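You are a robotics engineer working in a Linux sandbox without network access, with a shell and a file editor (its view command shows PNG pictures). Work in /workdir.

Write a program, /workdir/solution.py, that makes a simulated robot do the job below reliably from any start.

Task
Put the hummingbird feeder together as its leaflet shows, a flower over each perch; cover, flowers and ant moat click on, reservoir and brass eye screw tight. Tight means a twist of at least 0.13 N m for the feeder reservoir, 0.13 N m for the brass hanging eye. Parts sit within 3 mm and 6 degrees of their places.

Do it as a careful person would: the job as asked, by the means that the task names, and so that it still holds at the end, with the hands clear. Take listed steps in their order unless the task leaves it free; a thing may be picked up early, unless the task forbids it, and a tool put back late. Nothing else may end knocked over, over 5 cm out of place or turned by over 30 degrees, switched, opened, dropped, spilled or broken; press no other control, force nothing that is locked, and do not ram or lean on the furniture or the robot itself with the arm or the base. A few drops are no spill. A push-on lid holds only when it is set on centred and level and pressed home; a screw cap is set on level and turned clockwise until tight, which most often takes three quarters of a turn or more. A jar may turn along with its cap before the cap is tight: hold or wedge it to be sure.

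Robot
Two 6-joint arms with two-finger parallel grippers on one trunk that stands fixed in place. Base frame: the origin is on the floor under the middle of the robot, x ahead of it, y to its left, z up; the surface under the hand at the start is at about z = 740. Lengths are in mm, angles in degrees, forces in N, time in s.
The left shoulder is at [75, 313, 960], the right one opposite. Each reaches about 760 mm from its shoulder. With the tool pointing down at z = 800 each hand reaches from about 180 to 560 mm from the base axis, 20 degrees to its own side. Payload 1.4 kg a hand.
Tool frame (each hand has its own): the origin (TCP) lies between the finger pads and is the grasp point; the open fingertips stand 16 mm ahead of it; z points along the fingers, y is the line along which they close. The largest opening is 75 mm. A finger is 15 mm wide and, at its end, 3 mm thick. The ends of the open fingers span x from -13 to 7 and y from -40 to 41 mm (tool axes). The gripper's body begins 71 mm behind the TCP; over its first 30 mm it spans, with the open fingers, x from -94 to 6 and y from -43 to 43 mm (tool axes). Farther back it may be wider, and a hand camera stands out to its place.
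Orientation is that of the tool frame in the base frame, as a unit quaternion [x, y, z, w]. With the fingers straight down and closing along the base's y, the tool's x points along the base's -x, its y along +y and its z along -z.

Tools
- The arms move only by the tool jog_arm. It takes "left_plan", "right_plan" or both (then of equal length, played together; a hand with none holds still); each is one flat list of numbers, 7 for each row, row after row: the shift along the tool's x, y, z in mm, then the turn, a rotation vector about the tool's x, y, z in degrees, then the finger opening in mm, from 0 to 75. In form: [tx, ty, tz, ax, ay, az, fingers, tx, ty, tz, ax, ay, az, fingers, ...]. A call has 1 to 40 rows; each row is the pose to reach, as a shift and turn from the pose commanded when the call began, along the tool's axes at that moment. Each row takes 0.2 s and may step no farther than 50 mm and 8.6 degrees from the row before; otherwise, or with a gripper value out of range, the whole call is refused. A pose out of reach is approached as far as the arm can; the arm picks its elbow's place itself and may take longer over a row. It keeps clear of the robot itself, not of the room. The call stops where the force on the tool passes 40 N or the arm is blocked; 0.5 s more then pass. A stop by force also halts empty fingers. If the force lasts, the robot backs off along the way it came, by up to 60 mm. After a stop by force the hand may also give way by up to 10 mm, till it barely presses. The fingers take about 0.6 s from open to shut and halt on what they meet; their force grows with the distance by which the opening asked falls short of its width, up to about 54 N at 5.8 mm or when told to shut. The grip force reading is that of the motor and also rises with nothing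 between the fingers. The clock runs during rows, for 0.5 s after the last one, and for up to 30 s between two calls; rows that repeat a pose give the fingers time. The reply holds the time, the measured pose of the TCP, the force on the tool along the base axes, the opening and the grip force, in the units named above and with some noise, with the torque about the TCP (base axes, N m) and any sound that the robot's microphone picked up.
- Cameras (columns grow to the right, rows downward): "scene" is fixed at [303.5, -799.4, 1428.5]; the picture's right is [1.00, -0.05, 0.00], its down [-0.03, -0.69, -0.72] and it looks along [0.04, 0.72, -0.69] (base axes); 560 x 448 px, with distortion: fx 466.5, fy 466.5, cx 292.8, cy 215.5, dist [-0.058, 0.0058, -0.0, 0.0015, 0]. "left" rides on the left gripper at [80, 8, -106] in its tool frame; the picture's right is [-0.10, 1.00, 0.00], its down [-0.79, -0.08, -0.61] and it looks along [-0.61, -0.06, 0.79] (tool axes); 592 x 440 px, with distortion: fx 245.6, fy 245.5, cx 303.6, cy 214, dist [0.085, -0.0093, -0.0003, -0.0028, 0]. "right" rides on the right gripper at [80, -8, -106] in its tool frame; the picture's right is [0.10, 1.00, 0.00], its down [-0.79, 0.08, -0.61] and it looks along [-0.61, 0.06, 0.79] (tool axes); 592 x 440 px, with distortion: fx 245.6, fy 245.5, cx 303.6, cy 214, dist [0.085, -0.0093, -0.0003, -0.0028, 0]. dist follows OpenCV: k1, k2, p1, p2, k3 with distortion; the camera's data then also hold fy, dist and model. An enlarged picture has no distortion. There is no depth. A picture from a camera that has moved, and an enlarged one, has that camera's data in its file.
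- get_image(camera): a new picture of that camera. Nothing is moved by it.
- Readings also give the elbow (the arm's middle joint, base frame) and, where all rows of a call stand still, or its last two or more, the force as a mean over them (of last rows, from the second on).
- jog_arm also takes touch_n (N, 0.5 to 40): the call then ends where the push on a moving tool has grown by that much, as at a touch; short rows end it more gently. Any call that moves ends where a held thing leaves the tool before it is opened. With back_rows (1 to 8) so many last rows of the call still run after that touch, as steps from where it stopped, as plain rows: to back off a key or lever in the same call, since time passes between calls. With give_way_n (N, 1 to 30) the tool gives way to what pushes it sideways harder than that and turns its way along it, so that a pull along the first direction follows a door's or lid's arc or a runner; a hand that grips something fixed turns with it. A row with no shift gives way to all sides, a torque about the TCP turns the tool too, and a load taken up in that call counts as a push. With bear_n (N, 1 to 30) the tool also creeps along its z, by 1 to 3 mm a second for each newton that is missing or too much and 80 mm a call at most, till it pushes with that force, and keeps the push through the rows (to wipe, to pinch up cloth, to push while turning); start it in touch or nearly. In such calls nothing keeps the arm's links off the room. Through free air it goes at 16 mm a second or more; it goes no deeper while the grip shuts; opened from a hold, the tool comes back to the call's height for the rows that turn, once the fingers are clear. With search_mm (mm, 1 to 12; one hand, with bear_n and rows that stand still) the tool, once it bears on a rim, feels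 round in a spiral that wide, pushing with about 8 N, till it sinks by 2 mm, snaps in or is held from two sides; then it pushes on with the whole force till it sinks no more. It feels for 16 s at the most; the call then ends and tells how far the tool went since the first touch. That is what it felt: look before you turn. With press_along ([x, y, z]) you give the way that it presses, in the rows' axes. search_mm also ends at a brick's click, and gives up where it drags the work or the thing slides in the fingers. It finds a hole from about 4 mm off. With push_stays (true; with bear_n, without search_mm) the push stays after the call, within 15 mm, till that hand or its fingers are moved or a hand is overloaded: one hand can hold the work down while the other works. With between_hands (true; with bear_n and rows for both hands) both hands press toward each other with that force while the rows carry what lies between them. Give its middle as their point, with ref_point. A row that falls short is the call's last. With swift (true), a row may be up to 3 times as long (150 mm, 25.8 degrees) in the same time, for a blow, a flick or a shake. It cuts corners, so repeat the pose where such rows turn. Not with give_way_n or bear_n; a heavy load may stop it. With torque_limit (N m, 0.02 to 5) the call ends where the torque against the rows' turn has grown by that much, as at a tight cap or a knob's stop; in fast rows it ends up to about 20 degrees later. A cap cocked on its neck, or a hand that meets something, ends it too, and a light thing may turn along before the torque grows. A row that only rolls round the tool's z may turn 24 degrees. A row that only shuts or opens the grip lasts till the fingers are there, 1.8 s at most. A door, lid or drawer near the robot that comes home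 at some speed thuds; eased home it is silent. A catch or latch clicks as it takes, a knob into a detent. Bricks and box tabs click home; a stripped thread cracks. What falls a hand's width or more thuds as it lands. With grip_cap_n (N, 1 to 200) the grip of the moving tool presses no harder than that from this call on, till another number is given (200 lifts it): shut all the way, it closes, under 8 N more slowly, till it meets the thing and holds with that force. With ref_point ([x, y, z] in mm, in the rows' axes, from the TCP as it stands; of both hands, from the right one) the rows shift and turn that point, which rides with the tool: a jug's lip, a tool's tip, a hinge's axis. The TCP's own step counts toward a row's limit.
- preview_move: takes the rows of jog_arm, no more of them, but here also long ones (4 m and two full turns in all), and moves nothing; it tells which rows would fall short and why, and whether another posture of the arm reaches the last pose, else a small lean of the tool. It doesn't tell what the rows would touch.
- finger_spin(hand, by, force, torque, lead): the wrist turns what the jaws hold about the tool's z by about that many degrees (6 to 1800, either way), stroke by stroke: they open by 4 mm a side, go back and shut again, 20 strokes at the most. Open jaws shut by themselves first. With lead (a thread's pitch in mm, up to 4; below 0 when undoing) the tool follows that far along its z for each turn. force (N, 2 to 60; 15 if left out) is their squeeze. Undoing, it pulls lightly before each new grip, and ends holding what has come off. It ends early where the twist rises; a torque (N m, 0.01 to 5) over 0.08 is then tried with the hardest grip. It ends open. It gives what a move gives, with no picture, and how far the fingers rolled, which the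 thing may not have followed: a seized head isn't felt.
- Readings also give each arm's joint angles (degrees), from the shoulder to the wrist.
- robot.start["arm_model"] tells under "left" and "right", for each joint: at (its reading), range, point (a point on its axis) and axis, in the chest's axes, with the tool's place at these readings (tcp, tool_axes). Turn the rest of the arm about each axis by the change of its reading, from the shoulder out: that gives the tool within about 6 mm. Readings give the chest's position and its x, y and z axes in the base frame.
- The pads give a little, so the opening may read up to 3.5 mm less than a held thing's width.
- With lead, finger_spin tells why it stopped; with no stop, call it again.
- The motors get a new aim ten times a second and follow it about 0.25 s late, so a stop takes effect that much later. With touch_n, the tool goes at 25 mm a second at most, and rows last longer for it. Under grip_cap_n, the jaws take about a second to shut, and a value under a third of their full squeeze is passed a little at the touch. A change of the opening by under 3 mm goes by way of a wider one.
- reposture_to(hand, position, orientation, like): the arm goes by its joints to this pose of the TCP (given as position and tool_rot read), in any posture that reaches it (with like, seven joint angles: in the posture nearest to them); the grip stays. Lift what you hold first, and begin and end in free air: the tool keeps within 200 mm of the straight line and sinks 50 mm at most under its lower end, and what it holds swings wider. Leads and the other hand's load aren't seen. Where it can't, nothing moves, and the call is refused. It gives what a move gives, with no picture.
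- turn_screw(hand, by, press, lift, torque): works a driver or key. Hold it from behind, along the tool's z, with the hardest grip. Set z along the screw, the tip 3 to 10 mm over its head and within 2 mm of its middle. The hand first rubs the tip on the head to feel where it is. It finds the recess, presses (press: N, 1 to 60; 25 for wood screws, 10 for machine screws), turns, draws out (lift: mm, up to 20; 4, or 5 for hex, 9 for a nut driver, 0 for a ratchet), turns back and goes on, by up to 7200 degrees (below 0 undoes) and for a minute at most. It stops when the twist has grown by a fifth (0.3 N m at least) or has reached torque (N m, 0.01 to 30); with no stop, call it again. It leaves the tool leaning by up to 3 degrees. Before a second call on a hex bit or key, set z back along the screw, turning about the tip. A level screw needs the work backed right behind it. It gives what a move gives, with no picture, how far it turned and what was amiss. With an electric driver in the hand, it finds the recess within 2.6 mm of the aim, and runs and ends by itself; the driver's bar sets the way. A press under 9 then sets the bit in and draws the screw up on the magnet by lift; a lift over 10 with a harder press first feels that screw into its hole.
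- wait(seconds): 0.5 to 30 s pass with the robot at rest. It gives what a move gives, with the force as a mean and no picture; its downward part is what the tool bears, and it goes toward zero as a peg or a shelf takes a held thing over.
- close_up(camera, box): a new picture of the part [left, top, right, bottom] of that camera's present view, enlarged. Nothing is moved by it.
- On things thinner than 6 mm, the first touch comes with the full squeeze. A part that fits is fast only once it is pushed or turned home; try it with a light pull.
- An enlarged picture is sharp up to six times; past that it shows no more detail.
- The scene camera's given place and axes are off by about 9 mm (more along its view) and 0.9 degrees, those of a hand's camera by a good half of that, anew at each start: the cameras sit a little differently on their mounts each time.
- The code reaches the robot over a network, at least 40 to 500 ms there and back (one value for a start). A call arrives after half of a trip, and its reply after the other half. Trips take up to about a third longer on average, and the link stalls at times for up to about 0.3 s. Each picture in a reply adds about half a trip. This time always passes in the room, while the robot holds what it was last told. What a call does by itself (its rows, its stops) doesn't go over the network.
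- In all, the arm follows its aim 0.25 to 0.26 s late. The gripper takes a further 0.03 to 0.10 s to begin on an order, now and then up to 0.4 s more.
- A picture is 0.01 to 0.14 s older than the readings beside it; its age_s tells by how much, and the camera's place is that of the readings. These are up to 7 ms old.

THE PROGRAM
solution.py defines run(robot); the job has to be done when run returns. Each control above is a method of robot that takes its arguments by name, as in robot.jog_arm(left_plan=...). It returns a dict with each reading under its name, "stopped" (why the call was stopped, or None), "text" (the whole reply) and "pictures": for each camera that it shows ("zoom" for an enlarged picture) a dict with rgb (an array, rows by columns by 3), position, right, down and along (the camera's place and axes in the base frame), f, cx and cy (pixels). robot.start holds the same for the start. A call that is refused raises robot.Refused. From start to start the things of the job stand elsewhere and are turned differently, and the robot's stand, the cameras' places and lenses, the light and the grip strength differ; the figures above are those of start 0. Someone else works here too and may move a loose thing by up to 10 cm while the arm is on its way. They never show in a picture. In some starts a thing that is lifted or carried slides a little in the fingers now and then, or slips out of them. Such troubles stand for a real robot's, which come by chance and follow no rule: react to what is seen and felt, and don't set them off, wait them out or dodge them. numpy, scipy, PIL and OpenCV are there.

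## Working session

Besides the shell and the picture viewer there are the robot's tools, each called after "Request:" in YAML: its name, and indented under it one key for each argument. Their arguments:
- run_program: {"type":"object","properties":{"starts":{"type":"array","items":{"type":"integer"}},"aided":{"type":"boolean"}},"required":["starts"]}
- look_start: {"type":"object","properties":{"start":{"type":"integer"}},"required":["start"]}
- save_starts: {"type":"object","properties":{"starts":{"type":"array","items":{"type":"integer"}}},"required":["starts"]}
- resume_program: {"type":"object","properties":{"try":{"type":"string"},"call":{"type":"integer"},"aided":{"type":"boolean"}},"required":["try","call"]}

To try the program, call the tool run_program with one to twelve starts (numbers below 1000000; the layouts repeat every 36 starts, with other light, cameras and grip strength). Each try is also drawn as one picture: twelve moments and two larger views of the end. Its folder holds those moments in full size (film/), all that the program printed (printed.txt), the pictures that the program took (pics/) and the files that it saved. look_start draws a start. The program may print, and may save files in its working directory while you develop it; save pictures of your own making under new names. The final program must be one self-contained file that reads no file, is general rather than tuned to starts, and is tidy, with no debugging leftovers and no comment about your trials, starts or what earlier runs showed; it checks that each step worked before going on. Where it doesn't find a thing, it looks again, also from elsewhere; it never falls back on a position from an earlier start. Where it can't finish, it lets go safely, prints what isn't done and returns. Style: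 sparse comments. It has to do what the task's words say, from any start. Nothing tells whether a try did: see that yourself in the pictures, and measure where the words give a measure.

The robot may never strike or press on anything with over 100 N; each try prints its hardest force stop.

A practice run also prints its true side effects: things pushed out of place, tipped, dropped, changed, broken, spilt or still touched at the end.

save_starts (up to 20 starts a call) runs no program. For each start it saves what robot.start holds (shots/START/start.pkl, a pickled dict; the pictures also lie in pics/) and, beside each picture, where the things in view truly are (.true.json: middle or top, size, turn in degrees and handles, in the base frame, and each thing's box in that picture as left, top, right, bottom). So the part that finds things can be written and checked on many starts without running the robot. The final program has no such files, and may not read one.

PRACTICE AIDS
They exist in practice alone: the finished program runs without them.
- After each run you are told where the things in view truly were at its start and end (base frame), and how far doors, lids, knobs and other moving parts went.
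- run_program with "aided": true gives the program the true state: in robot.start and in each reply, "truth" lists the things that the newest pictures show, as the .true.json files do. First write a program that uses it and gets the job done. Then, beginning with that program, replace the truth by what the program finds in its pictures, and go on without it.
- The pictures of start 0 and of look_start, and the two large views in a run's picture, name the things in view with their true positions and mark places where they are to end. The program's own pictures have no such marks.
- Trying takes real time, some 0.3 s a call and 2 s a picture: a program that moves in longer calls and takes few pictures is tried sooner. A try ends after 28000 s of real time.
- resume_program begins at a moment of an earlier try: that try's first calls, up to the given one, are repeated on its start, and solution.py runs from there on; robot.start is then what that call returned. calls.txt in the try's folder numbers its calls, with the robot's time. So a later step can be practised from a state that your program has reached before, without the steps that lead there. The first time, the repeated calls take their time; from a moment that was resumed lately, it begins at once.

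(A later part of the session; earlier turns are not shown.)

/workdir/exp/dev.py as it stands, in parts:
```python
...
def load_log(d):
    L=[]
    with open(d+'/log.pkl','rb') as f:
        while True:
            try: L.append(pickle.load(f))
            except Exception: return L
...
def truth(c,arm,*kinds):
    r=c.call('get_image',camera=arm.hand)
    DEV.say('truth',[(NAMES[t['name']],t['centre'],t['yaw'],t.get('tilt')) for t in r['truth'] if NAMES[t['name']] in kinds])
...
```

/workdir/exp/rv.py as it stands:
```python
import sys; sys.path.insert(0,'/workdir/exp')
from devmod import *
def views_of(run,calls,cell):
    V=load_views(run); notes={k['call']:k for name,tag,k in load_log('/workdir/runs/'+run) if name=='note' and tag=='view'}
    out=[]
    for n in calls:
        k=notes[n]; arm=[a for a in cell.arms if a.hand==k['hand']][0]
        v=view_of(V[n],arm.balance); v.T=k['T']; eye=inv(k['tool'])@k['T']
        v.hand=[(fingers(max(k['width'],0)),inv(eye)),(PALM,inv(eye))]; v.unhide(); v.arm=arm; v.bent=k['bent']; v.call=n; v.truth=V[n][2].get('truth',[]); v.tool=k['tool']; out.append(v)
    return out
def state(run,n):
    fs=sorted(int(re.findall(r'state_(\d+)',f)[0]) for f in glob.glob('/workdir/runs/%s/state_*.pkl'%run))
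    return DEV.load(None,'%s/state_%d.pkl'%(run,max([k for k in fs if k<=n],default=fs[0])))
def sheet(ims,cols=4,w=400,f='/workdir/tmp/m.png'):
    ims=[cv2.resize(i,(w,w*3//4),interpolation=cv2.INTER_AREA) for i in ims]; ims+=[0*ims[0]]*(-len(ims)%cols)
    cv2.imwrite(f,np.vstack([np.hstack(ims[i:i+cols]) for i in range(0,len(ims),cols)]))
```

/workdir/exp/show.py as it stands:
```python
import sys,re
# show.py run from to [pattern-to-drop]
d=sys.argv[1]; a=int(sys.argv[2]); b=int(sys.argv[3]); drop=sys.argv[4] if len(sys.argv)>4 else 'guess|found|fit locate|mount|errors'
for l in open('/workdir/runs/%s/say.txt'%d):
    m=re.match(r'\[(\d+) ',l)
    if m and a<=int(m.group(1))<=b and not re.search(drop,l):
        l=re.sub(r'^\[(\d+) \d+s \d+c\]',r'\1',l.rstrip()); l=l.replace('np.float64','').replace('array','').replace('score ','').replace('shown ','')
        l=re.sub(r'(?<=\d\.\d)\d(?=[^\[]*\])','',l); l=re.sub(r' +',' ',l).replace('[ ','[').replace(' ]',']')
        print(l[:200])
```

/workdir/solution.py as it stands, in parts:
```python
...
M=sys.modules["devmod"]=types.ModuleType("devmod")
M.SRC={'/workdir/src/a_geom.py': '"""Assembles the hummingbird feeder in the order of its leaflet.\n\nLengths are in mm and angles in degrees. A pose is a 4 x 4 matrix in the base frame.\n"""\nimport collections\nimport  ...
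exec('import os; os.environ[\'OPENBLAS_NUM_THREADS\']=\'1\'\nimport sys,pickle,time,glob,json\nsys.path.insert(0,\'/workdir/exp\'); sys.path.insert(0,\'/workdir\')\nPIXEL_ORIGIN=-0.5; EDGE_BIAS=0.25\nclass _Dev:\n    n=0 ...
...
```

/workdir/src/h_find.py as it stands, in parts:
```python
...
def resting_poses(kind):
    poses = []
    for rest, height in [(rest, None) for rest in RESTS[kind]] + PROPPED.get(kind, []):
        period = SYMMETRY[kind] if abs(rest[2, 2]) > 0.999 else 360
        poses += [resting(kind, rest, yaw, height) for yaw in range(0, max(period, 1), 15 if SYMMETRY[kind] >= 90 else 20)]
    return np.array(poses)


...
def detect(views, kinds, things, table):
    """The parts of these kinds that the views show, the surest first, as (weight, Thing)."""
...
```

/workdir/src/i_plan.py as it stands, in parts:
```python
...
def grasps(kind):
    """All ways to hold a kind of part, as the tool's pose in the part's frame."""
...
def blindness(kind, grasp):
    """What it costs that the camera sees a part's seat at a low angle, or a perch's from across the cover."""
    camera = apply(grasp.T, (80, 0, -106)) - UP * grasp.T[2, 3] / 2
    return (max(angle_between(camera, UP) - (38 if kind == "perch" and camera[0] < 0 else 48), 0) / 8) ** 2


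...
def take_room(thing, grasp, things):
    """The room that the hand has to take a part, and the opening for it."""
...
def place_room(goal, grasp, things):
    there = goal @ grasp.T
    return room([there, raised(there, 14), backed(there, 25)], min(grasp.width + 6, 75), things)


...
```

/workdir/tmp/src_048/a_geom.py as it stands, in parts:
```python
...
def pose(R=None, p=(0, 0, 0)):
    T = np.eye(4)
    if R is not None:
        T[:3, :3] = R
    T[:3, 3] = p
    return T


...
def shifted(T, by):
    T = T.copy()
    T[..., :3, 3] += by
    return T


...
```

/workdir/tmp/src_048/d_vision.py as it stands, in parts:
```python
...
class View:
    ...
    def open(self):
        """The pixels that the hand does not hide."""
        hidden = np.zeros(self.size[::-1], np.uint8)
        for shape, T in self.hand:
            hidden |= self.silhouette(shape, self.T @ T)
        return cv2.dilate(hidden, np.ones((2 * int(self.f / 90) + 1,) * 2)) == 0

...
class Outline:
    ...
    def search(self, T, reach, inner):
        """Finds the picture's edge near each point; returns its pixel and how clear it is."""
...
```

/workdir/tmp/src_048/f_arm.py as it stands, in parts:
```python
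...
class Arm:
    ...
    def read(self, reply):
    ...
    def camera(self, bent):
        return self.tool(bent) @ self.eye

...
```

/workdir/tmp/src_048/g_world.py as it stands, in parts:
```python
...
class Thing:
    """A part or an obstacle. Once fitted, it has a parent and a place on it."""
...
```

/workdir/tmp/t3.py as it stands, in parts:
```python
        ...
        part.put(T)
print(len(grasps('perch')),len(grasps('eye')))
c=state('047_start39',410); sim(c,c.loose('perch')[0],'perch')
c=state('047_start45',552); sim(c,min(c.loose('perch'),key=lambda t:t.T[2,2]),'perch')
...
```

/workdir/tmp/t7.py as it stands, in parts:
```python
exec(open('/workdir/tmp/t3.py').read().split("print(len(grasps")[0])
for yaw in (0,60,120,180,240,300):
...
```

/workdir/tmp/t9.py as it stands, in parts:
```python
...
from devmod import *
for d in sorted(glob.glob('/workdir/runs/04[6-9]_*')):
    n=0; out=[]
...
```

```bash
cd /workdir; sed -n 120,285p src/h_find.py; grep -h "found reservoir" runs/04[789]_*/say.txt | sed -E 's/.*found reservoir \[\(([^,]*), array\(\[([^]]*)\].*/\1 \2/' | awk '{print int(($NF+0)/10)*10}' | sort | uniq -c
```

```text
            P = apply(inv(view.T) @ thing.T, thing.shape.shell)
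            mistakable = colour not in ("green", "yellow") or KEYS[colour][0] == KEYS[thing.shape.colour][0]
            if mistakable and (P[:, 2] > 0.4 * norm(P, axis=1)).all():
                grown = 2 * int(3 * view.f / P[:, 2].mean()) + 1
                hidden |= cv2.dilate(view.silhouette(thing.shape, thing.T), np.ones((grown, grown)))
        if thing.kind == "leaflet":
            y, z = np.mgrid[-218:219:10.9, 2:340:10]
            P = apply(inv(view.T) @ thing.T @ pose(rot_y(36)), np.c_[0 * y.ravel(), y.ravel(), z.ravel()])
            pixels = view.pixels(P[P[:, 2] > 0.45 * norm(P, axis=1)])
            if len(pixels):
                cv2.fillConvexPoly(hidden, cv2.convexHull(pixels.astype(np.int32)), 1)
    return view.open & (hidden == 0)


def rests_at(view, blob, kind, things):
    """The poses in which a part may lie where a patch is seen: on the table, or on the feeder's cover."""
    for cover in things:
        if cover.kind == "cover" and cover.parent:
            top = apply(cover.T, (0, 0, 12.5))
            if norm(view.on_level(np.argwhere(blob).mean(0)[::-1], top[2] + 7)[0, :2] - top[:2]) < 56:
                return raised(resting_poses(kind), top[2] - TABLE)
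    return resting_poses(kind)


def presence(view, shape, T, valid):
    """The share of a shape that the view can show, and how much of that has the shape's colour."""
    P = apply(inv(view.T) @ T, surface_points(shape)[::17])
    pixels, shown = view.pixels(P), P[:, 2] > 0.5 * norm(P, axis=1)
    for screen, _ in view.screens[len(view.hand):]:
        shown &= ~covered(screen, P, 0.0)
    pixels = pixels[view.inside(pixels) & shown].round().astype(int)
    pixels = pixels[valid[pixels[:, 1], pixels[:, 0]]]
    colour = likeness(view.rgb[pixels[:, 1], pixels[:, 0]], shape.colour)
    return len(pixels) / len(P), np.sum(colour > 0.5) / max(len(pixels), 1)


def turned_to_holes(view, T):
    """The cover's pose, turned about its axis until its holes lie on those of the view."""
    turns = np.arange(-45, 45, 0.5)
    rings = np.array([[apply(quarter, circle(radius, 12.5, 41, 12)) for quarter in QUARTERS] for radius in (3.9, 6.3)])
    points = carried(T @ spins(2, turns), rings.reshape(-1, 3))
    *rgb, shown = view.lookup(points, *np.moveaxis(view.rgb, 2, 0), view.open)
    inside, outside = np.moveaxis(np.stack(rgb, -1).reshape(len(turns), 2, 4, 12, 3), 1, 0)
    contrast = norm(inside - outside, axis=-1) / (norm(outside, axis=-1) + 20) * shown.reshape(-1, 2, 4, 12).min(1)
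    match = np.sqrt(np.percentile(contrast, 30, axis=2)).sum(1)
    DEV.match = match  # dev
    return T @ pose(rot_z(turns[np.argmax(sum(np.roll(match, k) for k in range(-2, 3)))]))


def best_cover(view, members, T, reach):
    """The pose on the table near T at which the (shape, pose) members of a group best cover their colours."""
    maps = {colour: (likeness(view.rgb, colour) - 0.4) * view.open for colour in {shape.colour for shape, _ in members}}
    steps = np.array(list(itertools.product(np.linspace(-1, 1, 11), np.linspace(-1, 1, 11), np.linspace(-1, 1, 9))))
    for shift, turn in ((reach, 40), (reach / 5, 10), (reach / 20, 3)):
        poses = shifted(T @ spins(2, steps[:, 2] * turn), steps * (shift, shift, 0))
        score = sum(view.lookup(carried(poses @ place, surface_points(shape, int(shape.radius ** 2 / 20) + 10)),
                                maps[shape.colour])[0].sum(1) for shape, place in members)
        T = poses[np.argmax(score)]
    return T


def best_edges(view, shape, T, reach):
    """The pose, shifted along the table from T, at which a shape's edges best lie on those of the view."""
    outline, per_mm = Outline(view, shape, T, 4), view.f / norm(T[:3, 3] - view.T[:3, 3])
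    if len(outline.points) < 20:
        return T
    smooth = cv2.GaussianBlur(np.log(view.rgb + 12), (0, 0), 0.4 * per_mm)
    slopes = [np.abs(cv2.Scharr(smooth, -1, *order)).sum(2) * np.sign(cv2.Scharr(smooth, -1, *order).sum(2))
              for order in ((1, 0), (0, 1))]
    steps = np.array(list(itertools.product(*[np.arange(-reach, reach + 1, 1.25)] * 2, [0])))
    du, dv = view.lookup(apply(T, outline.points) + steps[:, None], *[slope * view.open * per_mm / 32 for slope in slopes])
    nu, nv = outline.normal.T
    across = np.clip(np.abs(du * nu + dv * nv) - 2 * np.abs(du * nv - dv * nu), 0, None)
    return shifted(T, steps[np.argmax(across / (across + 0.05) @ outline.worth)])


def first_guess(view, shape, T):
    """Where to begin a fit. Glass has too many edges to begin anywhere but right on them."""
    return best_edges(view, shape, T, 10) if shape.colour == "clear" else T


def lowest(shape, T):
    return apply(T, shape.shell)[:, 2].min() - TABLE


def alike(one, other):
    return KEYS[one.shape.colour][0] == KEYS[other.shape.colour][0]


def detect(views, kinds, things, table):
    """The parts of these kinds that the views show, the surest first, as (weight, Thing)."""
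    found, valids = [], [unhidden(view, things) for view in views]
    for view, valid in zip(views, valids):
        for colour in {SHAPES[kind].colour for kind in kinds}:
            for blob, kind in itertools.product(blobs(view, colour, unhidden(view, things, colour)), SHAPES):
                if SHAPES[kind].colour == colour:
                    matches = match_blob(view, blob, valid | blob, SHAPES[kind], rests_at(view, blob, kind, things))
                    doubt = 0.25 * (colour in ("brass", "yellow") and shade(view, blob) != colour)
                    by_rest = {round(T[2, 3]): (overlap - doubt, Thing(kind, T), view) for overlap, T in matches[::-1]}
                    found += [entry for entry in by_rest.values() if entry[0] > max(0.33, matches[0][0] - doubt - 0.2)]
    groups = []
    for overlap, thing, view in sorted(found, key=lambda entry: -entry[0]):
        for first, votes in groups:
            if (first.kind == thing.kind and abs(first.T[2, 3] - thing.T[2, 3]) < 0.5
                    and norm(first.middle - thing.middle) < 14 + thing.shape.radius / 8):
                votes.setdefault(view, overlap)
                break
        else:
            groups.append((thing, {view: overlap}))
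    ranked = []
    for thing, votes in groups:
        if table is None or table.margin(thing.middle) > -10:
            others = [presence(view, thing.shape, thing.T, valid) for view, valid in zip(views, valids)
                      if view not in votes and norm(view.T[:3, 3] - thing.middle) < 600]
            doubts = sum(shown > 0.8 and colour < 0.05 for shown, colour in others)
            usual = abs(thing.T[2, 3] - resting_poses(thing.kind)[0, 2, 3]) < 0.5
            weight = sum((overlap - 0.3) ** 2 for overlap in votes.values()) * (len(votes) / (len(votes) + doubts)) ** 2
            ranked.append((weight * (1 if usual else 0.6), thing))
    kept = []
    for weight, thing in sorted(ranked, key=lambda entry: -entry[0]):
        if not any(alike(other, thing)
                   and norm(other.middle - thing.middle) < max(other.shape.radius, thing.shape.radius) for _, other in kept):
            kept.append((weight, thing))
    return [entry for entry in kept if entry[1].kind in kinds]


class Table:
    """The table top as the views show it, and the things on it that are not parts."""

    def __init__(self, views):
        def mosaic(colour, height):
            layers = np.array([view.lookup(MAP + UP * height, likeness(view.rgb, colour) * view.open, view.open)
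                               for view in views])
            return layers[:, 0].max(0), layers[:, 0].sum(0) / (layers[:, 1].sum(0) + 0.05)

        free = cv2.morphologyEx(np.uint8(mosaic("table", 0)[0] > 0.6), cv2.MORPH_OPEN, np.ones((5, 5)))
        _, labels, stats, _ = cv2.connectedComponentsWithStats(free)
        if len(stats) < 2:
            raise Trouble("the table is not in view")
        self.edges = ConvexHull(MAP[labels == 1 + np.argmax(stats[1:, cv2.CC_STAT_AREA])][:, :2]).equations
        top = self.margin(MAP) > 0
        wood = mosaic("wood", 14)[1] * top
        board = best_place(wood, lambda x, y: np.maximum(np.abs(x) - 125, np.abs(y) - 75), range(0, 180, 2))
        wood = wood * (Thing("board", board).distance(MAP + UP) > 12)
        stand = best_place(wood, lambda x, y: np.hypot(x, y) - 36, [0])
        leaflet = best_place(mosaic("paper", 0)[1] * (MAP[..., 0] > 500),
                             lambda x, y: np.where(x < 30, np.maximum(-x, np.abs(y) - 212), 99), range(-24, 25, 2))
        self.things = [Thing("board", board), Thing("stand", stand), Thing("leaflet", leaflet)]
        DEV.maps = free, wood  # dev

    def margin(self, points):
        return -(points[..., :2] @ self.edges[:, :2].T + self.edges[:, 2]).max(-1)


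def best_place(layer, distance, yaws):
    """The pose at which a figure, given by the distance from its outline, best matches a map."""
    grid, best = np.stack(np.mgrid[-60:61, -60:61], -1) * MAP_STEP, (-np.inf, None)
    for yaw in yaws:
        d = distance(*np.moveaxis(grid @ rot_z(yaw)[:2, :2], -1, 0))
        kernel = np.clip(-d / 2, -1, 1) * (d < 20) * np.where(d < -20, 0.3, 1)
        score = cv2.filter2D(np.float32(layer - 0.35), -1, np.float32(kernel))
        at = np.unravel_index(np.argmax(score), score.shape)
        best = max(best, (score[at], yaw, at))
    return pose(rot_z(best[1]), MAP[best[2]])


     20 0
     47 760
      8 770
    241 800
```

```bash
cd /workdir; sed -n '/^class Fit/,$p' src/d_vision.py; sed -n '/^class Shape/,$p' src/b_mesh.py
```

```text
class Fit:
    """A shape's pose T, how well it is known (info), and the share of its edges that agree (score)."""

    def __init__(self, T, info=np.zeros((6, 6)), score=0.0, shown=0.0):
        self.T, self.info, self.score, self.shown = T, info, score, shown

    def blend(self, T, spread):
        """The pose that best agrees with the fit and with T, which is known to within spread."""
        prior = np.diag(1.0 / np.square(spread))
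        return nudged(self.T, np.linalg.solve(self.info + prior, prior @ gap(self.T, T)))


def fit(views, shapes, T, reach=4.0, slack=(8, 8, 8, 10, 10, 10), rounds=7):
    """Moves a shape until its edges lie on those of the views; slack is how far off T may be.

    A glossy rim makes a part look thinner or thicker, so the outline may also swell by some tenths of a mm.
    """
    prior, anchor, swell = np.diag(1.0 / np.square(np.r_[slack, 0.2])), T, 0.0
    for n in range(rounds):
        late = n >= rounds - 3
        matches = []
        for view, shape in zip(views, shapes if isinstance(shapes, list) else [shapes] * len(views)):
            per_mm = view.f / norm(T[:3, 3] - view.T[:3, 3])
            pixels = max(2.5, per_mm * max(0.55, reach * 0.55 ** max(n - 1, 0)))
            outline = Outline(view, shape, T, np.clip(shape.radius * per_mm / (40 if late else 16), 1.5, 12))
            if len(outline.points) > 5:
                matches.append((outline, per_mm, pixels / 3) + outline.search(T, pixels, late))
        if not matches:
            return Fit(T)
        for _ in range(3):
            info, pull = np.zeros((7, 7)), np.zeros(7)
            agree = seen = whole = 0
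            for outline, per_mm, spread, found, clear in matches:
                error, slope = outline.misfit(T, found)
                error, slope = error - swell * per_mm * outline.outer, np.c_[slope, per_mm * outline.outer]
                worth = outline.worth
                weight = np.sqrt(worth) * clear / (1 + (error / spread) ** 2) ** 2 / spread ** 2 * min(1, 40 / len(error))
                info += slope.T @ (slope * weight[:, None])
                pull += slope.T @ (error * weight)
                agree += worth @ ((np.abs(error) < max(1.6, 0.3 * per_mm)) & (clear > 0.25))
                seen += worth.sum()
                whole += worth.sum() * outline.whole / len(error)
            step = np.linalg.solve(info + prior, pull + prior @ np.r_[gap(T, anchor), -swell])
            T, swell = nudged(T, step[:6]), swell + step[6]
    info = info[:6, :6] - np.outer(info[6, :6], info[6, :6]) / (info[6, 6] + prior[6, 6])
    return Fit(T, info, agree / seen, seen / whole)


class Shape:
    """Triangles with their edges, and closed lines that are drawn on them."""

    def __init__(self, colour, pieces, lines=(), creases=True):
        self.colour, self.pieces, self.lines = colour, pieces, lines
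        starts = np.cumsum([0] + [len(v) for v, _ in pieces])
        V = np.vstack([v for v, _ in pieces])
        self.F = F = np.vstack([f + s for (_, f), s in zip(pieces, starts)])
        self.N = unit(np.cross(V[F[:, 1]] - V[F[:, 0]], V[F[:, 2]] - V[F[:, 0]]))
        halves = np.sort(np.vstack([F[:, [0, 1]], F[:, [1, 2]], F[:, [2, 0]]]), 1)
        order = np.lexsort(halves.T)
        halves, face = halves[order], order % len(F)
        twin = np.flatnonzero((halves[1:] == halves[:-1]).all(1))
        self.E, self.sides = halves[twin], np.c_[face[twin], face[twin + 1]]
        self.sharp = np.sum(self.N[self.sides[:, 0]] * self.N[self.sides[:, 1]], 1) < 0.75
        self.creases = creases
        self.L = np.zeros((0, 2), int)
        for line in lines:
            i = len(V) + np.arange(len(line))
            V, self.L = np.vstack([V, line]), np.vstack([self.L, np.c_[i, np.roll(i, -1)]])
        self.V = V
        self.shell = V[ConvexHull(V).vertices]
        self.middle = (V.min(0) + V.max(0)) / 2
        self.radius = norm(V - self.middle, axis=1).max()

    def screen(self, T):
        """Per facing triangle, the map from a point in the camera's frame to its three weights."""
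        A, B, C = apply(T, self.V)[self.F].transpose(1, 0, 2)
        M = np.stack([np.cross(B, C), np.cross(C, A), np.cross(A, B)])
        det = np.sum(A * M[0], 1)
        facing = det < -1e-6
        return (M[:, facing] / det[facing, None]).astype(np.float32)

    def edges(self, T, spacing):
        """Points on the edges that may show from a camera at the origin, with their directions."""
        V, N = apply(T, self.V), self.N @ T[:3, :3].T
        facing = -np.sum(N * unit(V[self.F[:, 0]]), 1)[self.sides]
        front = facing > 0
        rim = front[:, 0] != front[:, 1]
        pick = np.flatnonzero(rim | (self.sharp & front[:, 0] & self.creases))
        E = np.vstack([self.E[pick], self.L])
        a, b = V[E[:, 0]], V[E[:, 1]]
        across = unit(np.cross(a, b))
        outward = N[self.sides[pick, np.argmin(facing[pick], 1)]] + 0.1 * N[self.sides[pick]].sum(1)
        smooth = np.flatnonzero(~self.sharp[pick])
        across[:len(pick)] *= np.sign(np.sum(across[:len(pick)] * outward, 1))[:, None]
        across[smooth] = unit(N[self.sides[pick[smooth]]].sum(1))
        length = np.r_[0, np.cumsum(norm(unit(b) - unit(a), axis=1))]
        at = np.arange(spacing / 2, length[-1], spacing)
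        k = np.searchsorted(length, at) - 1
        t = ((at - length[k]) / (length[k + 1] - length[k]))[:, None]
        grazing = self.sharp & (front & (facing < 0.3)).any(1)
        kinds = np.vstack([np.c_[rim, grazing, rim & False][pick], np.tile([False, False, True], (len(self.L), 1))])
        return a[k] * (1 - t) + b[k] * t, across[k], kinds[k].T, (E[k], t)


def covered(screen, points, margin=None):
    """Which points lie behind a screen's triangles; with no margin, anywhere on a ray through them."""
    p = points.astype(np.float32)
    a, b, c = (p @ m.T for m in screen)
    hit = (a >= 0) & (b >= 0) & (c >= 0)
    if margin is not None:
        hit &= a + b + c > (1 + margin / norm(p, axis=1))[:, None]
    return hit.any(1)


def joined(members):
    """One shape from (shape, pose) pairs of one colour."""
    return Shape(members[0][0].colour, [placed(piece, T) for shape, T in members for piece in shape.pieces],
                 [apply(T, line) for shape, T in members for line in shape.lines])
```

```bash
cd /workdir; cat > tmp/t8.py <<'E'
exec(open('/workdir/tmp/t3.py').read().split("print(len(grasps")[0])
import inspect, devmod
src=open('/workdir/src/h_find.py').read(); src=src[src.index('def detect('):src.index('    kept = []')].replace('def detect(','def det2(').replace('(1 if usual else 0.6)','1')+'    return ranked\n'
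exec(src)
from multiprocessing import Pool
def job(run):
    out=[]
    try:
        says=[(int(re.match(r'\[(\d+)',l).group(1))) for l in open('/workdir/runs/%s/say.txt'%run) if 'found reservoir' in l and re.search(r'found reservoir \[\([^,]*, array\(\[[^\]]*7[67]\d\.\]',l)]
        if not says: return out
        L=[(name,k,r) for name,k,r in load_log('/workdir/runs/'+run) if name!='note']
        gi=[i+1 for i,(name,k,r) in enumerate(L) if name=='get_image']
        done=set()
        for n in says:
            calls=[i for i in gi if i<=n]; calls=tuple(i for i in calls if i>calls[-1]-50)[-10:]
            if calls in done: continue
            done.add(calls); c=state(run,n+60); V=views_of(run,calls,c)
            for v in V: v.T=v.arm.camera(v.bent)
            th=[t for t in c.things if t.kind in('robot','leaflet')]
            R=det2(V,['reservoir'],th,c.table); tr=[t for v in V for t in v.truth if 'reservoir' in t['name']][-1]
            up=max([e for e in R if e[1].T[2,2]>.9],key=lambda e:e[0],default=None); dn=max([e for e in R if e[1].T[2,2]<.9],key=lambda e:e[0],default=None)
            f=lambda e: None if e is None else (round(float(e[0]),2),round(float(norm((e[1].middle-tr['centre'])[:2]))))
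            out.append((run,n,tr['centre'],'up',f(up),'lying',f(dn)))
    except Exception as e: out.append((run,repr(e)[:60]))
    return out
runs=[d.split('/')[-1] for d in sorted(glob.glob('/workdir/runs/04[789]_*'))]
for o in Pool(4).map(job,runs,1):
    for l in o: print(*l)
E
time python3 tmp/t8.py; nproc
```

```text
047_start39 IndexError('list index out of range')
047_start40 IndexError('list index out of range')
047_start44 IndexError('list index out of range')
047_start49 IndexError('list index out of range')
047_start53 IndexError('list index out of range')
047_start54 IndexError('list index out of range')
048_start30 IndexError('list index out of range')
049_start58 45 [416.0, 552.0, 802.0] up (0.03, 19) lying (0.04, 65)
049_start58 1105 [416.0, 552.0, 802.0] up None lying (0.0, 62)
049_start58 1463 [511.0, 607.0, 768.0] up (0.05, 44) lying (0.3, 12)
049_start58 1797 [511.0, 607.0, 768.0] up (0.05, 50) lying (0.12, 4)
049_start58 1979 [511.0, 607.0, 768.0] up (0.02, 22) lying (0.27, 17)
049_start58 2167 [511.0, 607.0, 768.0] up (0.02, 49) lying (0.32, 10)
049_start58 2380 [511.0, 607.0, 768.0] up (0.06, 46) lying (0.16, 2)
049_start58 2572 [511.0, 607.0, 768.0] up (0.03, 18) lying (0.28, 14)
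049_start66 45 [687.0, 64.0, 802.0] up (0.03, 28) lying (0.1, 47)
049_start86 848 [616.0, 298.0, 802.0] up (0.07, 6) lying (0.13, 46)
049_start87 45 [673.0, 5.0, 802.0] up (0.03, 9) lying (0.1, 42)
049_start87 314 [673.0, 5.0, 802.0] up (0.08, 229) lying (0.13, 190)
049_start89 1004 [436.0, 151.0, 843.0] up (0.17, 38) lying (0.03, 69)
2
real	0m11.364s
user	0m14.007s
sys	0m0.645s
```

```bash
cd /workdir; for t in "fit perch" "fit held perch"; do echo $t; ls -d runs/04[789]_* | grep -v start58 | while read d; do grep -h "\] *$t score" $d/say.txt; done | sed -E 's/.*score ([0-9.]+).*/\1/' | awk '{printf "%.2f\n", int($1*20)/20}' | sort | uniq -c | tr '\n' ' '; echo; done; python3 exp/show.py 049_start58 600 2800 'guess|found|mount|errors|route' | grep -E "plan perch|fit perch|held perch" | sed -E 's/^([0-9]+) plan perch.*tilt ([0-9]+).*/\n\1 T\2/; s/^[0-9]+ fit perch ([0-9.]+).*/\1/; s/^[0-9]+ fit held perch ([0-9.]+).*/h\1/' | tr '\n' ' ' | sed 's/  /\n/g' | cut -c1-70 | head -50
```

```text
fit perch
      4 0.00       2 0.10       1 0.15       1 0.20       1 0.30       1 0.70       9 0.75      18 0.80      36 0.85     103 0.90     470 0.95     170 1.00 
fit held perch
      4 0.00       1 0.05       2 0.10       3 0.15       1 0.25       2 0.45       6 0.50       3 0.55      13 0.60      15 0.65      40 0.70      71 0.75      85 0.80     189 0.85     283 0.90     327 0.95      16 1.00 
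h0.89
612 T16 0.78 0.72 h0.66 h0.63 h0.75 h0.75 h0.75 h0.67
795 T173 0.98 0.97 h0.88 h0.77
825 T170 0.90 0.92 h0.85 h0.98
851 T175 0.93 0.88 h0.75 h0.75
880 T176 0.90 0.89 h0.85 h0.86
910 T171 0.94 0.93 h0.94 h0.93
936 T20 0.77 0.73 h0.67 h0.67 h0.76 h0.79 h0.77 h0.68
1140 T172 0.90 0.98 h0.75 h0.60
1165 T175 0.92 0.92 h0.86 h0.87
1191 T19 0.72 0.58
1201 T172 0.99 0.93 h0.90 h0.91
1229 T7 0.71 0.67 h0.32
1252 T172 0.90 1.00 h0.98 h0.99
1283 T25 0.63 0.61 h0.79 h0.73 h0.85 h0.82 h0.85 h0.76
1472 T24 0.75 0.73
1490 T13 0.81 0.77 h0.77 h0.80
1517 T17 0.94 0.84 h0.92 h0.91
1542 T172 0.93 0.93 h0.95 h0.82
1567 T172 0.91 0.93 h0.97 h0.96
1594 T11 0.85 0.79
1610 T17 0.71 0.69 h0.75 h0.71 h0.86 h0.86 h0.86 h0.84
1806 T175 0.94 0.86 h0.86 h0.78
1833 T17 0.78 0.66
1850 T14 0.77 0.75 h0.83 h0.84 h0.99 h0.88 h0.98 h0.90 h0.95
1988 T24 0.69 0.60
1997 T171 0.89 0.88 h0.83 h0.49
2025 T173 0.90 0.93 h0.94 h0.87
2052 T171 0.89 0.91 h0.81 h0.98
2078 T172 0.94 0.93 h0.91 h0.91
2105 T21 0.63 0.51
2114 T178 0.93 0.86 h0.88 h0.89
2202 T24 0.79 0.71 h0.82 h0.84
2228 T178 0.83 0.88 h0.90 h0.94
2255 T17 0.78 0.76 h0.78 h0.81 h0.89 h0.82 h0.86 h0.81 h0.85
2389 T27 0.87
2394 T30 0.82 0.75
2410 T23 0.83 0.83 h0.89 h0.90
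2437 T22 0.77 0.68 h0.79 h0.89
2465 T19 0.78 0.69 h0.76 h0.84
2492 T14 0.82 0.77 h0.74 h0.74
2517 T22 0.92 0.88 h0.91 h0.90
2581 T173 0.90 0.90 h0.86 h0.85
2606 T20 0.67 0.60
2615 T175 0.95 0.87 h0.86 h0.91
2641 T171 0.89 0.90 h0.89 h0.83
2671 T172 0.93 0.93 h0.94 h0.95
2697 T172 0.94 0.94 h0.96 h1.00
2724 T171 0.94 0.97 h1.00 h0.92 
```

```bash
cd /workdir; python3 exp/show.py 049_start72 100 330 'guess|found|mount|errors|route|fit (base|track|locate|perch|cover)' | head -30;  cat > tmp/t8.py <<'E'
exec(open('/workdir/tmp/t3.py').read().split("print(len(grasps")[0])
base=Thing("base", pose(p=(400, 0, TABLE))); feeder=[base, Thing("cover", base.T @ SEATS["cover"][1][0])]
T=shifted(resting_poses('perch')[0],(400,0,0)); th=Thing('perch',T)
for g in grasps('perch'):
    r=place_room(base.T @ SEATS["perch"][1][0], g, feeder)
    if g.cost<ROUGH and r>0.8 and take_room(th,g,[th])[0]>0.8: print('cam-in' if g.T[1,1]>0 else 'cam-out',g.lean,g.depth,round(g.cost,2),'room %.1f'%r,'blind %.1f'%blindness('perch',g),'take %.1f'%take_room(th,g,[th])[0])
E
python3 tmp/t8.py
```

```text
111 peck cover [0. 0.] rise -0.0 [0.6 -0.4 3.8] [-0.1 0.1 0.0] [-0.6 0.6 -0.8] [-0.8 0.8 -1.3] F [-1. 0.3 3.8]
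123 peck cover [0. -0.2] rise 0.6 [-0.2 -0.3 -0.9] [-1.6 1.9 -7.1] F [-1.3 0.3 2.5]
124 down [-1.4 2.1 -0.9 -0.0 0.6 0.0] [-0.7 0.7 2.3]
125 HEARD snap
125 push 5 [-2.3 2.8 -2.0 0.0 0.7 0.0] [-1. 0.9 6.6] 1
131 fit holes 0.98 0.99 [0.0 0.0 -0. 0.0 -0.0 0.3]
131 cover turn 1.8
132 shows cover 1.00 0.97
132 base stays 31.4
132 ===== perch
136 plan perch [325. -77. 747.] tilt 23 cost 3.7 right lean 0 w 14 open 36 tool 23 > 0 d 15
149 at grasp [0.1 0.4 0.6 0.1 0.3 -0.1]
151 gripped 13.2 of 14.0
153 fit held perch 0.89 0.79 [0.3 0.3 -0.8 -1.3 -0.1 1.0]
156 fit held perch 0.88 0.79 [0.0 -0.0 0.0 0.3 0.3 0.]
169 peck perch [0. 0.] rise -0.0 [1.3 1.8 4.9] [-0.0 0.7 1.6] [-0.9 0.0 -0.9] [-1.0 -0.1 -3.6] F [0. 0.1 1.4]
170 down [-1.2 -0.2 1.5 -0.0 -0.3 0.0] [0.8 -0.1 1.]
171 push 2 [-2.0 -0.8 -0.2 -0.1 -0.2 0.0] [1.2 1.4 4.3] 0
173 fit held perch 0.88 0.69 [0.3 -0.5 -0.4 0.6 0.1 -0.3]
174 home? True [-0.5 -1.1 -0.4 -0.3 -0.8 0.9]
180 fit seated perch 1.00 0.84 [-0.3 -2.4 1.8 2.8 -1.8 -0.2]
180 shows perch 0.42 0.88
180 move base [465. 0.] 26.4 for 32.8 []
180 plan base [463. 15. 767.] tilt 0 cost 3.3 left lean -20 w 42 open 64 tool 20 > 20 d 7
193 at grasp [1.0 -0.4 1.0 -0.3 0.1 0.0]
195 gripped 41.1 of 42.0
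197 fit held base 0.78 0.84 [0.5 -0.9 0.5 0.4 0.1 0.2]
201 fit held base 0.81 0.84 [0.3 -0.2 0.2 -0.2 -0.1 0.0]
205 set down base [465. 0.] [-1.1 1.9 -0.6 0.3 0.0 0.2] [-0.4 -0.5 -0.4]
212 ===== perch
cam-in -30 12 0.01 room 1.6 blind 10.5 take 7.3
cam-in -20 12 0.01 room 2.1 blind 4.0 take 7.3
cam-in -20 15 0.71 room 2.0 blind 3.9 take 7.3
cam-in -10 12 0.01 room 2.4 blind 0.6 take 7.3
cam-in -10 15 0.71 room 4.0 blind 0.5 take 7.3
cam-in 0 12 0.01 room 3.2 blind 0.0 take 7.3
cam-in 0 15 0.71 room 4.6 blind 0.0 take 7.3
cam-in 10 12 0.01 room 2.3 blind 0.0 take 7.3
cam-in 10 15 0.71 room 4.6 blind 0.0 take 7.3
cam-in 20 12 0.01 room 1.8 blind 0.0 take 1.1
cam-in 20 15 0.71 room 4.7 blind 0.0 take 3.3
cam-in -40 15 0.86 room 1.0 blind 19.6 take 7.3
cam-in -30 12 0.16 room 2.2 blind 10.1 take 7.3
cam-in -30 15 0.86 room 2.6 blind 10.0 take 7.3
cam-in -20 12 0.16 room 2.1 blind 3.7 take 7.3
cam-in -20 15 0.86 room 4.1 blind 3.6 take 7.3
cam-in -10 12 0.16 room 2.4 blind 0.5 take 7.3
cam-in -10 15 0.86 room 5.4 blind 0.4 take 7.3
cam-in 0 12 0.16 room 3.2 blind 0.0 take 7.3
cam-in 0 15 0.86 room 6.2 blind 0.0 take 7.3
cam-in 10 12 0.16 room 2.3 blind 0.0 take 7.3
cam-in 10 15 0.86 room 5.3 blind 0.0 take 7.3
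cam-in 20 15 0.86 room 4.7 blind 0.0 take 2.3
cam-in -40 12 0.81 room 0.9 blind 19.6 take 7.3
cam-in -40 15 1.51 room 2.0 blind 19.3 take 7.3
cam-in -30 12 0.81 room 2.2 blind 9.8 take 7.3
cam-in -30 15 1.51 room 4.8 blind 9.6 take 7.3
cam-in -20 12 0.81 room 2.1 blind 3.4 take 7.3
cam-in -20 15 1.51 room 4.9 blind 3.3 take 7.3
cam-in -10 12 0.81 room 2.4 blind 0.3 take 7.3
cam-in -10 15 1.51 room 5.4 blind 0.3 take 7.3
cam-in 0 12 0.81 room 3.2 blind 0.0 take 7.3
cam-in 0 15 1.51 room 6.2 blind 0.0 take 7.3
cam-in 10 12 0.81 room 2.8 blind 0.0 take 7.3
cam-in 10 15 1.51 room 5.7 blind 0.0 take 7.3
cam-in 20 15 1.51 room 4.8 blind 0.0 take 1.3
cam-out -20 15 0.71 room 3.3 blind 0.8 take 7.3
cam-out -10 15 0.71 room 1.0 blind 0.0 take 7.3
cam-out -20 12 0.16 room 2.1 blind 0.9 take 7.3
cam-out -20 15 0.86 room 4.8 blind 0.9 take 7.3
cam-out -10 12 0.16 room 1.2 blind 0.0 take 7.3
cam-out -10 15 0.86 room 2.1 blind 0.0 take 7.3
cam-out 0 12 0.16 room 0.8 blind 0.0 take 7.3
cam-out 0 15 0.86 room 0.8 blind 0.0 take 7.3
cam-out -20 12 0.81 room 2.1 blind 1.1 take 7.3
cam-out -20 15 1.51 room 4.9 blind 1.0 take 7.3
cam-out -10 12 0.81 room 2.6 blind 0.0 take 7.3
cam-out -10 15 1.51 room 4.4 blind 0.0 take 7.3
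cam-out 0 12 0.81 room 1.1 blind 0.0 take 7.3
cam-out 0 15 1.51 room 3.3 blind 0.0 take 7.3
```

```bash
cd /workdir; python3 exp/show.py 049_start72 212 480 'guess|found|mount|errors|route|fit (base|track|locate|perch|cover)|peck|push|down|gripped' | head -30; for r in 048_start21 049_start66 049_start58; do python3 exp/show.py $r 0 3000 'guess|found|mount|errors|route|fit (base|track|locate|perch|cover)|peck|push|down|gripped|at grasp|hold 0' | grep -B2 "no goal" | head -9; done
```

```text
212 ===== perch
216 plan perch [310. -256. 746.] tilt 23 cost 3.0 right lean 0 w 14 open 36 tool 23 > 0 d 12
226 at grasp [-0.3 0.5 0.7 -1.1 0.5 0.7]
230 fit held perch 0.97 0.66 [0.1 0.0 0.8 -1.5 -0.7 -0.1]
234 fit held perch 0.83 0.66 [-0.3 0.0 0.3 -0.6 0.0 -0.1]
246 fit held perch 0.98 0.45 [-0.0 -0.0 0.2 0.2 -0.1 0.3]
247 home? True [0.8 -0.3 0.2 0.0 0.3 -0.0]
253 fit seated perch 0.98 0.82 [0.4 -0.6 0.6 3.6 2. 0.0]
253 shows perch 0.41 0.86
253 base stays 15.0
253 ===== perch
256 plan perch [566. -346. 752.] tilt 90 cost 36.9 right lean 20 w 6 open 28 tool 8 > 8 VIA [290. -204.] d 12
266 at grasp [-0.3 0.2 0.0 1.7 -0.2 -0.0]
270 fit held perch 0.92 0.80 [-0.2 -0.0 -0.9 -0.3 -0.9 0.9]
274 fit held perch 0.93 0.80 [-0.0 0.0 0.2 -0.1 0.2 -0.2]
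283 plan perch [303. -201. 751.] tilt 90 cost 26.0 right lean -60 w 14 open 36 tool 31 > 42 VIA [307. 137.] d 16
294 at grasp [0.5 0.6 -0.3 0.7 0.7 -0.6]
298 fit held perch 0.91 0.90 [-0.3 -0.8 -0.4 -0.6 -0.3 -0.6]
302 fit held perch 0.90 0.90 [0.1 -0.0 0.0 0.2 0.1 -0.0]
312 plan perch [313. 161. 752.] tilt 89 cost 26.6 left lean 30 w 6 open 28 tool 24 > 53 VIA [432. 219.] d 12
321 at grasp [0.1 -0.2 0.2 1.1 -0.0 -0.3]
325 fit held perch 0.77 0.88 [-1.1 -0.2 0.3 -1.1 -0.1 0.8]
329 fit held perch 0.75 0.87 [-0.2 0.1 -0.1 -0.5 -0.4 -0.0]
339 plan perch [445. 196. 751.] tilt 91 cost 35.6 left lean -10 w 6 open 28 tool 2 > 2 VIA [365. 291.] d 12
348 at grasp [-0.1 0.6 0.3 0.6 0.2 -0.0]
352 fit held perch 0.94 0.31 [0.2 -0.3 -0.6 -0.0 -1.6 -1.3]
355 fit held perch 0.94 0.31 [0.2 -0.0 -0.2 0.3 0.4 0.1]
364 plan perch [351. 293. 752.] tilt 91 cost 25.3 left lean -60 w 14 open 36 tool 33 > 42 VIA [432. 219.] d 16
373 at grasp [0.1 0.5 -0.1 -0.3 0.6 0.6]
377 fit held perch 0.93 0.91 [-0.2 -0.9 0.2 0.8 -0.8 1.0]
630 plan perch [349. -208. 746.] tilt 24 cost 6.0 right lean 0 w 14 open 36 tool 24 > 0
643 fit held perch 0.97 0.80 [1.3 0.5 0.7 -0.4 -1.3 0.0]
643 no goal [1.2] [(-0.6)]
--
655 plan perch [348. -219. 746.] tilt 24 cost 6.0 right lean 0 w 14 open 36 tool 24 > 0
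669 fit held perch 0.96 0.79 [0.4 0.7 0.5 -0.8 -0.7 -0.0]
669 no goal [1.2] [(0.5)]
--
681 plan perch [346. -208. 741.] tilt 22 cost 5.9 right lean 0 w 14 open 36 tool 22 > 0
224 plan perch [599. -175. 747.] tilt 23 cost 12.4 right lean 10 w 14 open 36 tool 33 > 10 d 12
240 fit held perch 0.99 0.64 [2.0 -0.4 -1.7 1.1 -1.2 -0.0]
240 no goal [1.5 inf] [(-0.2), (-0.2)]
--
440 fit flower 0.77 1.00 [-4.2 -5.2 -0.1 -0.1 -0.5 -0.0]
449 fit held flower 0.73 0.79 [-1.1 0.6 -0.2 -0.5 5.1 0.4]
449 no goal [29.3 29.3 29.3] [(-6.6), (-6.6), (-6.6)]
449 no goal [29.3 29.3 29.3] [(-2.6), (-2.6), (-2.6)]
449 no goal [10.8 10.8 10.8] [(-6.6), (-25.6), (-34.3)]
488 plan perch [282. -214. 746.] tilt 24 cost 6.4 right lean -10 w 14 open 36 tool 34 > 10 d 12
501 fit held perch 0.75 0.79 [-0.1 0.3 -0.4 -0.8 -1.8 -0.1]
501 no goal [0.3 inf] [(0.4), (0.4)]
--
1490 plan perch [297. 324. 749.] tilt 13 cost 12.1 left lean 0 w 14 open 36 tool 13 > 0 d 12
1505 fit held perch 0.77 0.78 [0.7 -1.1 0.4 0.6 1.6 -0.3]
1505 no goal [4.0] [(-0.7)]
--
2202 plan perch [302. 283. 747.] tilt 24 cost 4.1 left lean 0 w 14 open 36 tool 24 > 0 d 12
```

```bash
cd /workdir; python3 exp/show.py 049_start72 377 3000 'guess|found|mount|errors|route|fit (base|track|locate|cover)|peck|push|down|gripped' | grep -B5 "no goal" | sed -n '1,21p;200,213p'; grep -h "plan perch" runs/04[6-9]_*/say.txt | grep -E "tilt (8|9)[0-9] " -A1 | sed -E 's/^\[([0-9]+)[^]]*\]/\1/; s/plan perch \[[^]]*\]//; s/VIA.*/VIA/; s/open [0-9]+//' | tr -s ' ' | head -70
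```

```text
443 plan perch [428. -468. 747.] tilt 23 cost 5.1 right lean 0 w 14 open 36 tool 23 > 0 d 12
447 fit perch 0.99 1.00 [-0.1 2.0 0.8 0.0 0.1 0.0]
451 fit perch 0.98 1.00 [-0.4 0.3 0.4 -0. 0.5 -0.0]
454 at grasp [0.4 -0.1 0.3 0.0 0.2 -0.1]
458 fit held perch 0.81 0.79 [-0.2 -0.7 -0.7 -0.4 -0.2 -0.6]
458 no goal [1.4] [(-0.2)]
--
469 plan perch [418. -474. 747.] tilt 23 cost 5.2 right lean 0 w 14 open 36 tool 23 > 0 d 12
473 fit perch 0.99 1.00 [1.9 -0.7 0.0 0.0 -0.6 -0.2]
476 fit perch 0.98 1.00 [-0.5 0.3 0.3 -0.3 0.2 -0.1]
481 at grasp [-0.4 -0.1 1.0 -0.9 0.7 0.0]
485 fit held perch 0.87 0.79 [0.8 -0.7 -1.0 0.1 0.2 -0.6]
485 no goal [1.3] [(-0.4)]
--
496 plan perch [424. -465. 747.] tilt 23 cost 5.1 right lean 0 w 14 open 36 tool 23 > 0 d 12
500 fit perch 1.00 1.00 [1.1 0.4 0.6 -0.1 0.2 -0.0]
504 fit perch 1.00 1.00 [-0.0 0.0 0.9 0.0 -0.0 -0.0]
509 at grasp [-0.3 0.1 0.9 0.3 0.3 -0.2]
513 fit held perch 0.94 0.79 [1.9 -0.5 -0.2 -0.4 1.9 0.2]
513 no goal [1.4] [(-0.3)]
--
1338 at grasp [0.2 -0.4 0.7 -0.4 0.4 -0.1]
1342 fit held perch 0.74 0.79 [0.2 -0.4 -0.7 -0.7 0.4 -0.5]
1342 no goal [1.5] [(-0.6)]
--
1354 plan perch [371. -489. 747.] tilt 22 cost 5.1 right lean 0 w 14 open 36 tool 22 > 0 d 12
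1358 fit perch 0.99 1.00 [1.7 0.1 1.6 -0.2 -0.8 0.2]
1361 fit perch 0.98 1.00 [-0.8 0.0 0.3 -0.1 0.4 -0.2]
1364 at grasp [-0.5 0.1 -0.9 0.2 0.4 0.2]
1368 fit held perch 0.78 0.79 [-0.6 -0.8 -1.3 0.8 -0.1 -1.3]
1368 no goal [1.1] [(-0.5)]
--
1379 plan perch [377. -481. 747.] tilt 23 cost 5.1 right lean 0 w 14 open 36 tool 23 > 0 d 12
1383 fit perch 1.00 1.00 [0.5 -0.9 1.9 -0.7 0.1 -0.5]
1387 fit perch 0.99 1.00 [0.6 1.5 0.9 0.5 0.0 0.1]
715 tilt 90 cost 37.7 right lean -110 w 45 tool 23 > 23 VIA
739 tilt 90 cost 21.9 left lean 60 w 14 tool 32 > 42 VIA
768 tilt 23 cost 2.6 left lean -10 w 14 tool 13 > 10 
--
344 tilt 90 cost 38.8 right lean 100 w 45 tool 15 > 15 VIA
372 tilt 91 cost 21.6 right lean 60 w 14 tool 34 > 42 VIA
402 tilt 23 cost 2.5 right lean -10 w 14 tool 13 > 10 
--
553 tilt 90 cost 39.4 right lean 100 w 45 tool 16 > 16 VIA
580 tilt 90 cost 39.0 right lean 100 w 45 tool 15 > 15 VIA
608 tilt 90 cost 39.2 right lean 100 w 45 tool 16 > 16 VIA
634 tilt 90 cost 39.1 right lean 100 w 45 tool 16 > 16 VIA
661 tilt 90 cost 39.2 right lean 100 w 45 tool 16 > 16 VIA
688 tilt 90 cost 39.0 right lean 100 w 45 tool 15 > 15 VIA
715 tilt 90 cost 39.0 right lean 100 w 45 tool 15 > 15 VIA
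779 tilt 90 cost 38.1 right lean 100 w 45 tool 14 > 14 VIA
806 tilt 90 cost 24.3 right lean 50 w 14 tool 42 > 32 VIA
834 tilt 23 cost 4.0 right lean 0 w 14 tool 23 > 0 
--
377 tilt 90 cost 43.2 right lean -50 w 6 tool 42 > 42 VIA
404 tilt 90 cost 20.9 left lean 60 w 14 tool 32 > 42 VIA
433 tilt 23 cost 2.3 left lean -10 w 14 tool 13 > 10 
--
704 tilt 90 cost 22.9 left lean 20 w 6 tool 14 > 59 VIA
732 tilt 90 cost 23.3 left lean 20 w 6 tool 14 > 59 VIA
759 tilt 90 cost 23.5 left lean 20 w 6 tool 15 > 59 VIA
787 tilt 91 cost 23.3 left lean 20 w 6 tool 15 > 59 VIA
815 tilt 91 cost 23.5 left lean 20 w 6 tool 15 > 59 VIA
842 tilt 90 cost 23.5 left lean 20 w 6 tool 15 > 59 VIA
870 tilt 91 cost 23.5 left lean 20 w 6 tool 15 > 59 VIA
935 tilt 89 cost 23.1 left lean -70 w 14 tool 22 > 52 VIA
962 tilt 23 cost 2.1 left lean 0 w 14 tool 23 > 0 
146 tilt 90 cost 22.4 right lean -40 w 6 tool 33 > 48 VIA
173 tilt 89 cost 21.6 right lean -70 w 14 tool 21 > 52 VIA
205 tilt 91 cost 22.6 right lean -70 w 14 tool 23 > 52 VIA
231 tilt 24 cost 2.1 right lean 0 w 14 tool 24 > 0 
--
656 tilt 89 cost 37.4 right lean 10 w 6 tool 14 > 14 VIA
683 tilt 90 cost 36.5 right lean -30 w 6 tool 18 > 18 VIA
706 tilt 91 cost 21.3 left lean 60 w 14 tool 34 > 42 VIA
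735 tilt 23 cost 2.3 left lean -10 w 14 tool 13 > 10 
--
451 tilt 92 cost 37.3 right lean -30 w 6 tool 21 > 21 VIA
477 tilt 90 cost 20.9 right lean -60 w 14 tool 32 > 42 VIA
506 tilt 22 cost 2.3 right lean -10 w 14 tool 12 > 10 
--
554 tilt 90 cost 37.9 right lean -10 w 6 tool 8 > 8 VIA
580 tilt 90 cost 27.1 left lean 60 w 14 tool 32 > 42 VIA
609 tilt 22 cost 3.3 left lean 0 w 14 tool 22 > 0 d 15 
--
256 tilt 90 cost 36.9 right lean 20 w 6 tool 8 > 8 VIA
283 tilt 90 cost 26.0 right lean -60 w 14 tool 31 > 42 VIA
312 tilt 89 cost 26.6 left lean 30 w 6 tool 24 > 53 VIA
339 tilt 91 cost 35.6 left lean -10 w 6 tool 2 > 2 VIA
364 tilt 91 cost 25.3 left lean -60 w 14 tool 33 > 42 VIA
391 tilt 23 cost 2.4 left lean 0 w 14 tool 23 > 0 d 12 
--
740 tilt 91 cost 27.3 right lean 60 w 14 tool 33 > 42 VIA
769 tilt 90 cost 27.2 right lean 60 w 14 tool 31 > 42 VIA
796 tilt 90 cost 27.2 right lean 60 w 14 tool 31 > 42 VIA
826 tilt 90 cost 27.2 right lean 60 w 14 tool 31 > 42 VIA
855 tilt 90 cost 27.1 right lean 60 w 14 tool 31 > 42 VIA
881 tilt 90 cost 27.3 right lean 60 w 14 tool 32 > 42 VIA
907 tilt 90 cost 27.3 right lean 60 w 14 tool 32 > 42 VIA
1000 tilt 91 cost 27.3 right lean -60 w 14 tool 33 > 42 VIA
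1026 tilt 23 cost 3.8 left lean -10 w 14 tool 13 > 10 d 12 
```

```bash
cd /workdir; grep -E "TROUBLE|did not arrive|plan eye" runs/049_start90/say.txt | sed -E 's/^\[([0-9]+)[^]]*\]/\1/' | tr -s ' ' | cut -c1-130 | sed -n 1,45p
```

```text
78 TROUBLE the base is not where it was locate:161 < tune:245 < survey:279 < assemble:421
459 TROUBLE the flower is not where it was locate:161 < examine:192 < fetch:135 < fit_part:166 < fit_part:15 < step:385
544 TROUBLE the flower is not where it was locate:161 < examine:192 < fetch:135 < fit_part:166 < fit_part:15 < step:385
661 TROUBLE the flower is not where it was locate:161 < examine:192 < fetch:135 < fit_part:166 < fit_part:15 < step:385
703 TROUBLE the flower is not where it was locate:161 < examine:192 < fetch:135 < fit_part:166 < fit_part:15 < step:385
1004 plan eye [514. 420. 761.] tilt 0 cost 4.9 left lean -20 w 28.3 open 50.3 tool 20 > 32 d 9 
1030 plan eye [334. 311. 747.] tilt 103 cost 33.3 left lean 100 w 17.7 open 39.7 tool 5 > 5 VIA [346. 311.] d 13 
1044 TROUBLE the eye slipped out of the fingers call:38 < jump:104 < travel:56 < set_down:92 < set_aside:167 < fetch:152
1090 plan eye [308. 332. 747.] tilt 103 cost 32.9 left lean 100 w 17.7 open 39.7 tool 3 > 3 VIA [330. 278.] d 13 
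1115 plan eye [316. 295. 747.] tilt 102 cost 26.7 left lean 60 w 17.7 open 26.7 tool 42 > 36 VIA [320. 303.] d 13 
1124 TROUBLE stopped in row 4 (left hand): the force on the tool passed its limit at 40 N (the readings are from after the stop); 
1169 plan eye [313. 294. 747.] tilt 104 cost 33.8 left lean 100 w 17.7 open 39.7 tool 6 > 6 VIA [343. 313.] d 13 
1195 plan eye [328. 293. 747.] tilt 102 cost 26.9 left lean 60 w 17.7 open 26.7 tool 43 > 36 VIA [335. 303.] d 13 
1208 did not arrive [-1.56 -0.13 -4.24 -0.79 -0.52 1.16]
1212 plan eye [331. 300. 747.] tilt 104 cost 34.2 left lean 100 w 17.7 open 39.7 tool 6 > 6 VIA [268. 247.] d 13 
1243 plan eye [254. 268. 747.] tilt 103 cost 35.4 left lean 100 w 17.7 open 39.7 tool 5 > 5 VIA [351. 284.] d 13 
1273 plan eye [334. 296. 747.] tilt 103 cost 28.5 left lean 60 w 17.7 open 26.7 tool 43 > 36 VIA [335. 303.] d 13 
1282 TROUBLE stopped in row 4 (left hand): the force on the tool passed its limit at 40 N (the readings are from after the stop); 
1325 plan eye [334. 293. 747.] tilt 103 cost 36.9 left lean 110 w 17.7 open 39.7 tool 8 > 8 VIA [346. 311.] d 13 
1351 plan eye [331. 294. 747.] tilt 104 cost 30.8 left lean 60 w 17.7 open 39.7 tool 44 > 36 VIA [331. 302.] d 13 
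1364 did not arrive [ 7.85 1.16 0.48 0.72 -1.73 1.68]
1368 plan eye [329. 295. 747.] tilt 102 cost 34.6 left lean 110 w 17.7 open 39.7 tool 8 > 8 VIA [231. 215.] d 13 
1397 plan eye [227. 238. 747.] tilt 103 cost 38.1 left lean 110 w 17.7 open 31.7 tool 9 > 9 VIA [351. 306.] d 13 
1429 plan eye [332. 294. 747.] tilt 102 cost 40.4 left lean 100 w 17.7 open 39.7 tool 3 > 3 VIA [230. 215.] d 13 
1458 plan eye [226. 238. 747.] tilt 103 cost 41.9 left lean -110 w 17.7 open 39.7 tool 5 > 5 VIA [337. 276.] d 13 SKEW [-0. 5. 15.
1463 TROUBLE the left arm fell short steer:140 < follow:153 < glide:165 < take:43 < fetch:148 < fit_part:166
1510 plan eye [226. 238. 747.] tilt 103 cost 43.3 left lean 100 w 17.7 open 39.7 tool 5 > 5 VIA [247. 230.] d 13 SKEW [ 0. 5. -15.
1517 TROUBLE the left arm fell short steer:140 < follow:153 < glide:165 < take:43 < fetch:148 < fit_part:166
```

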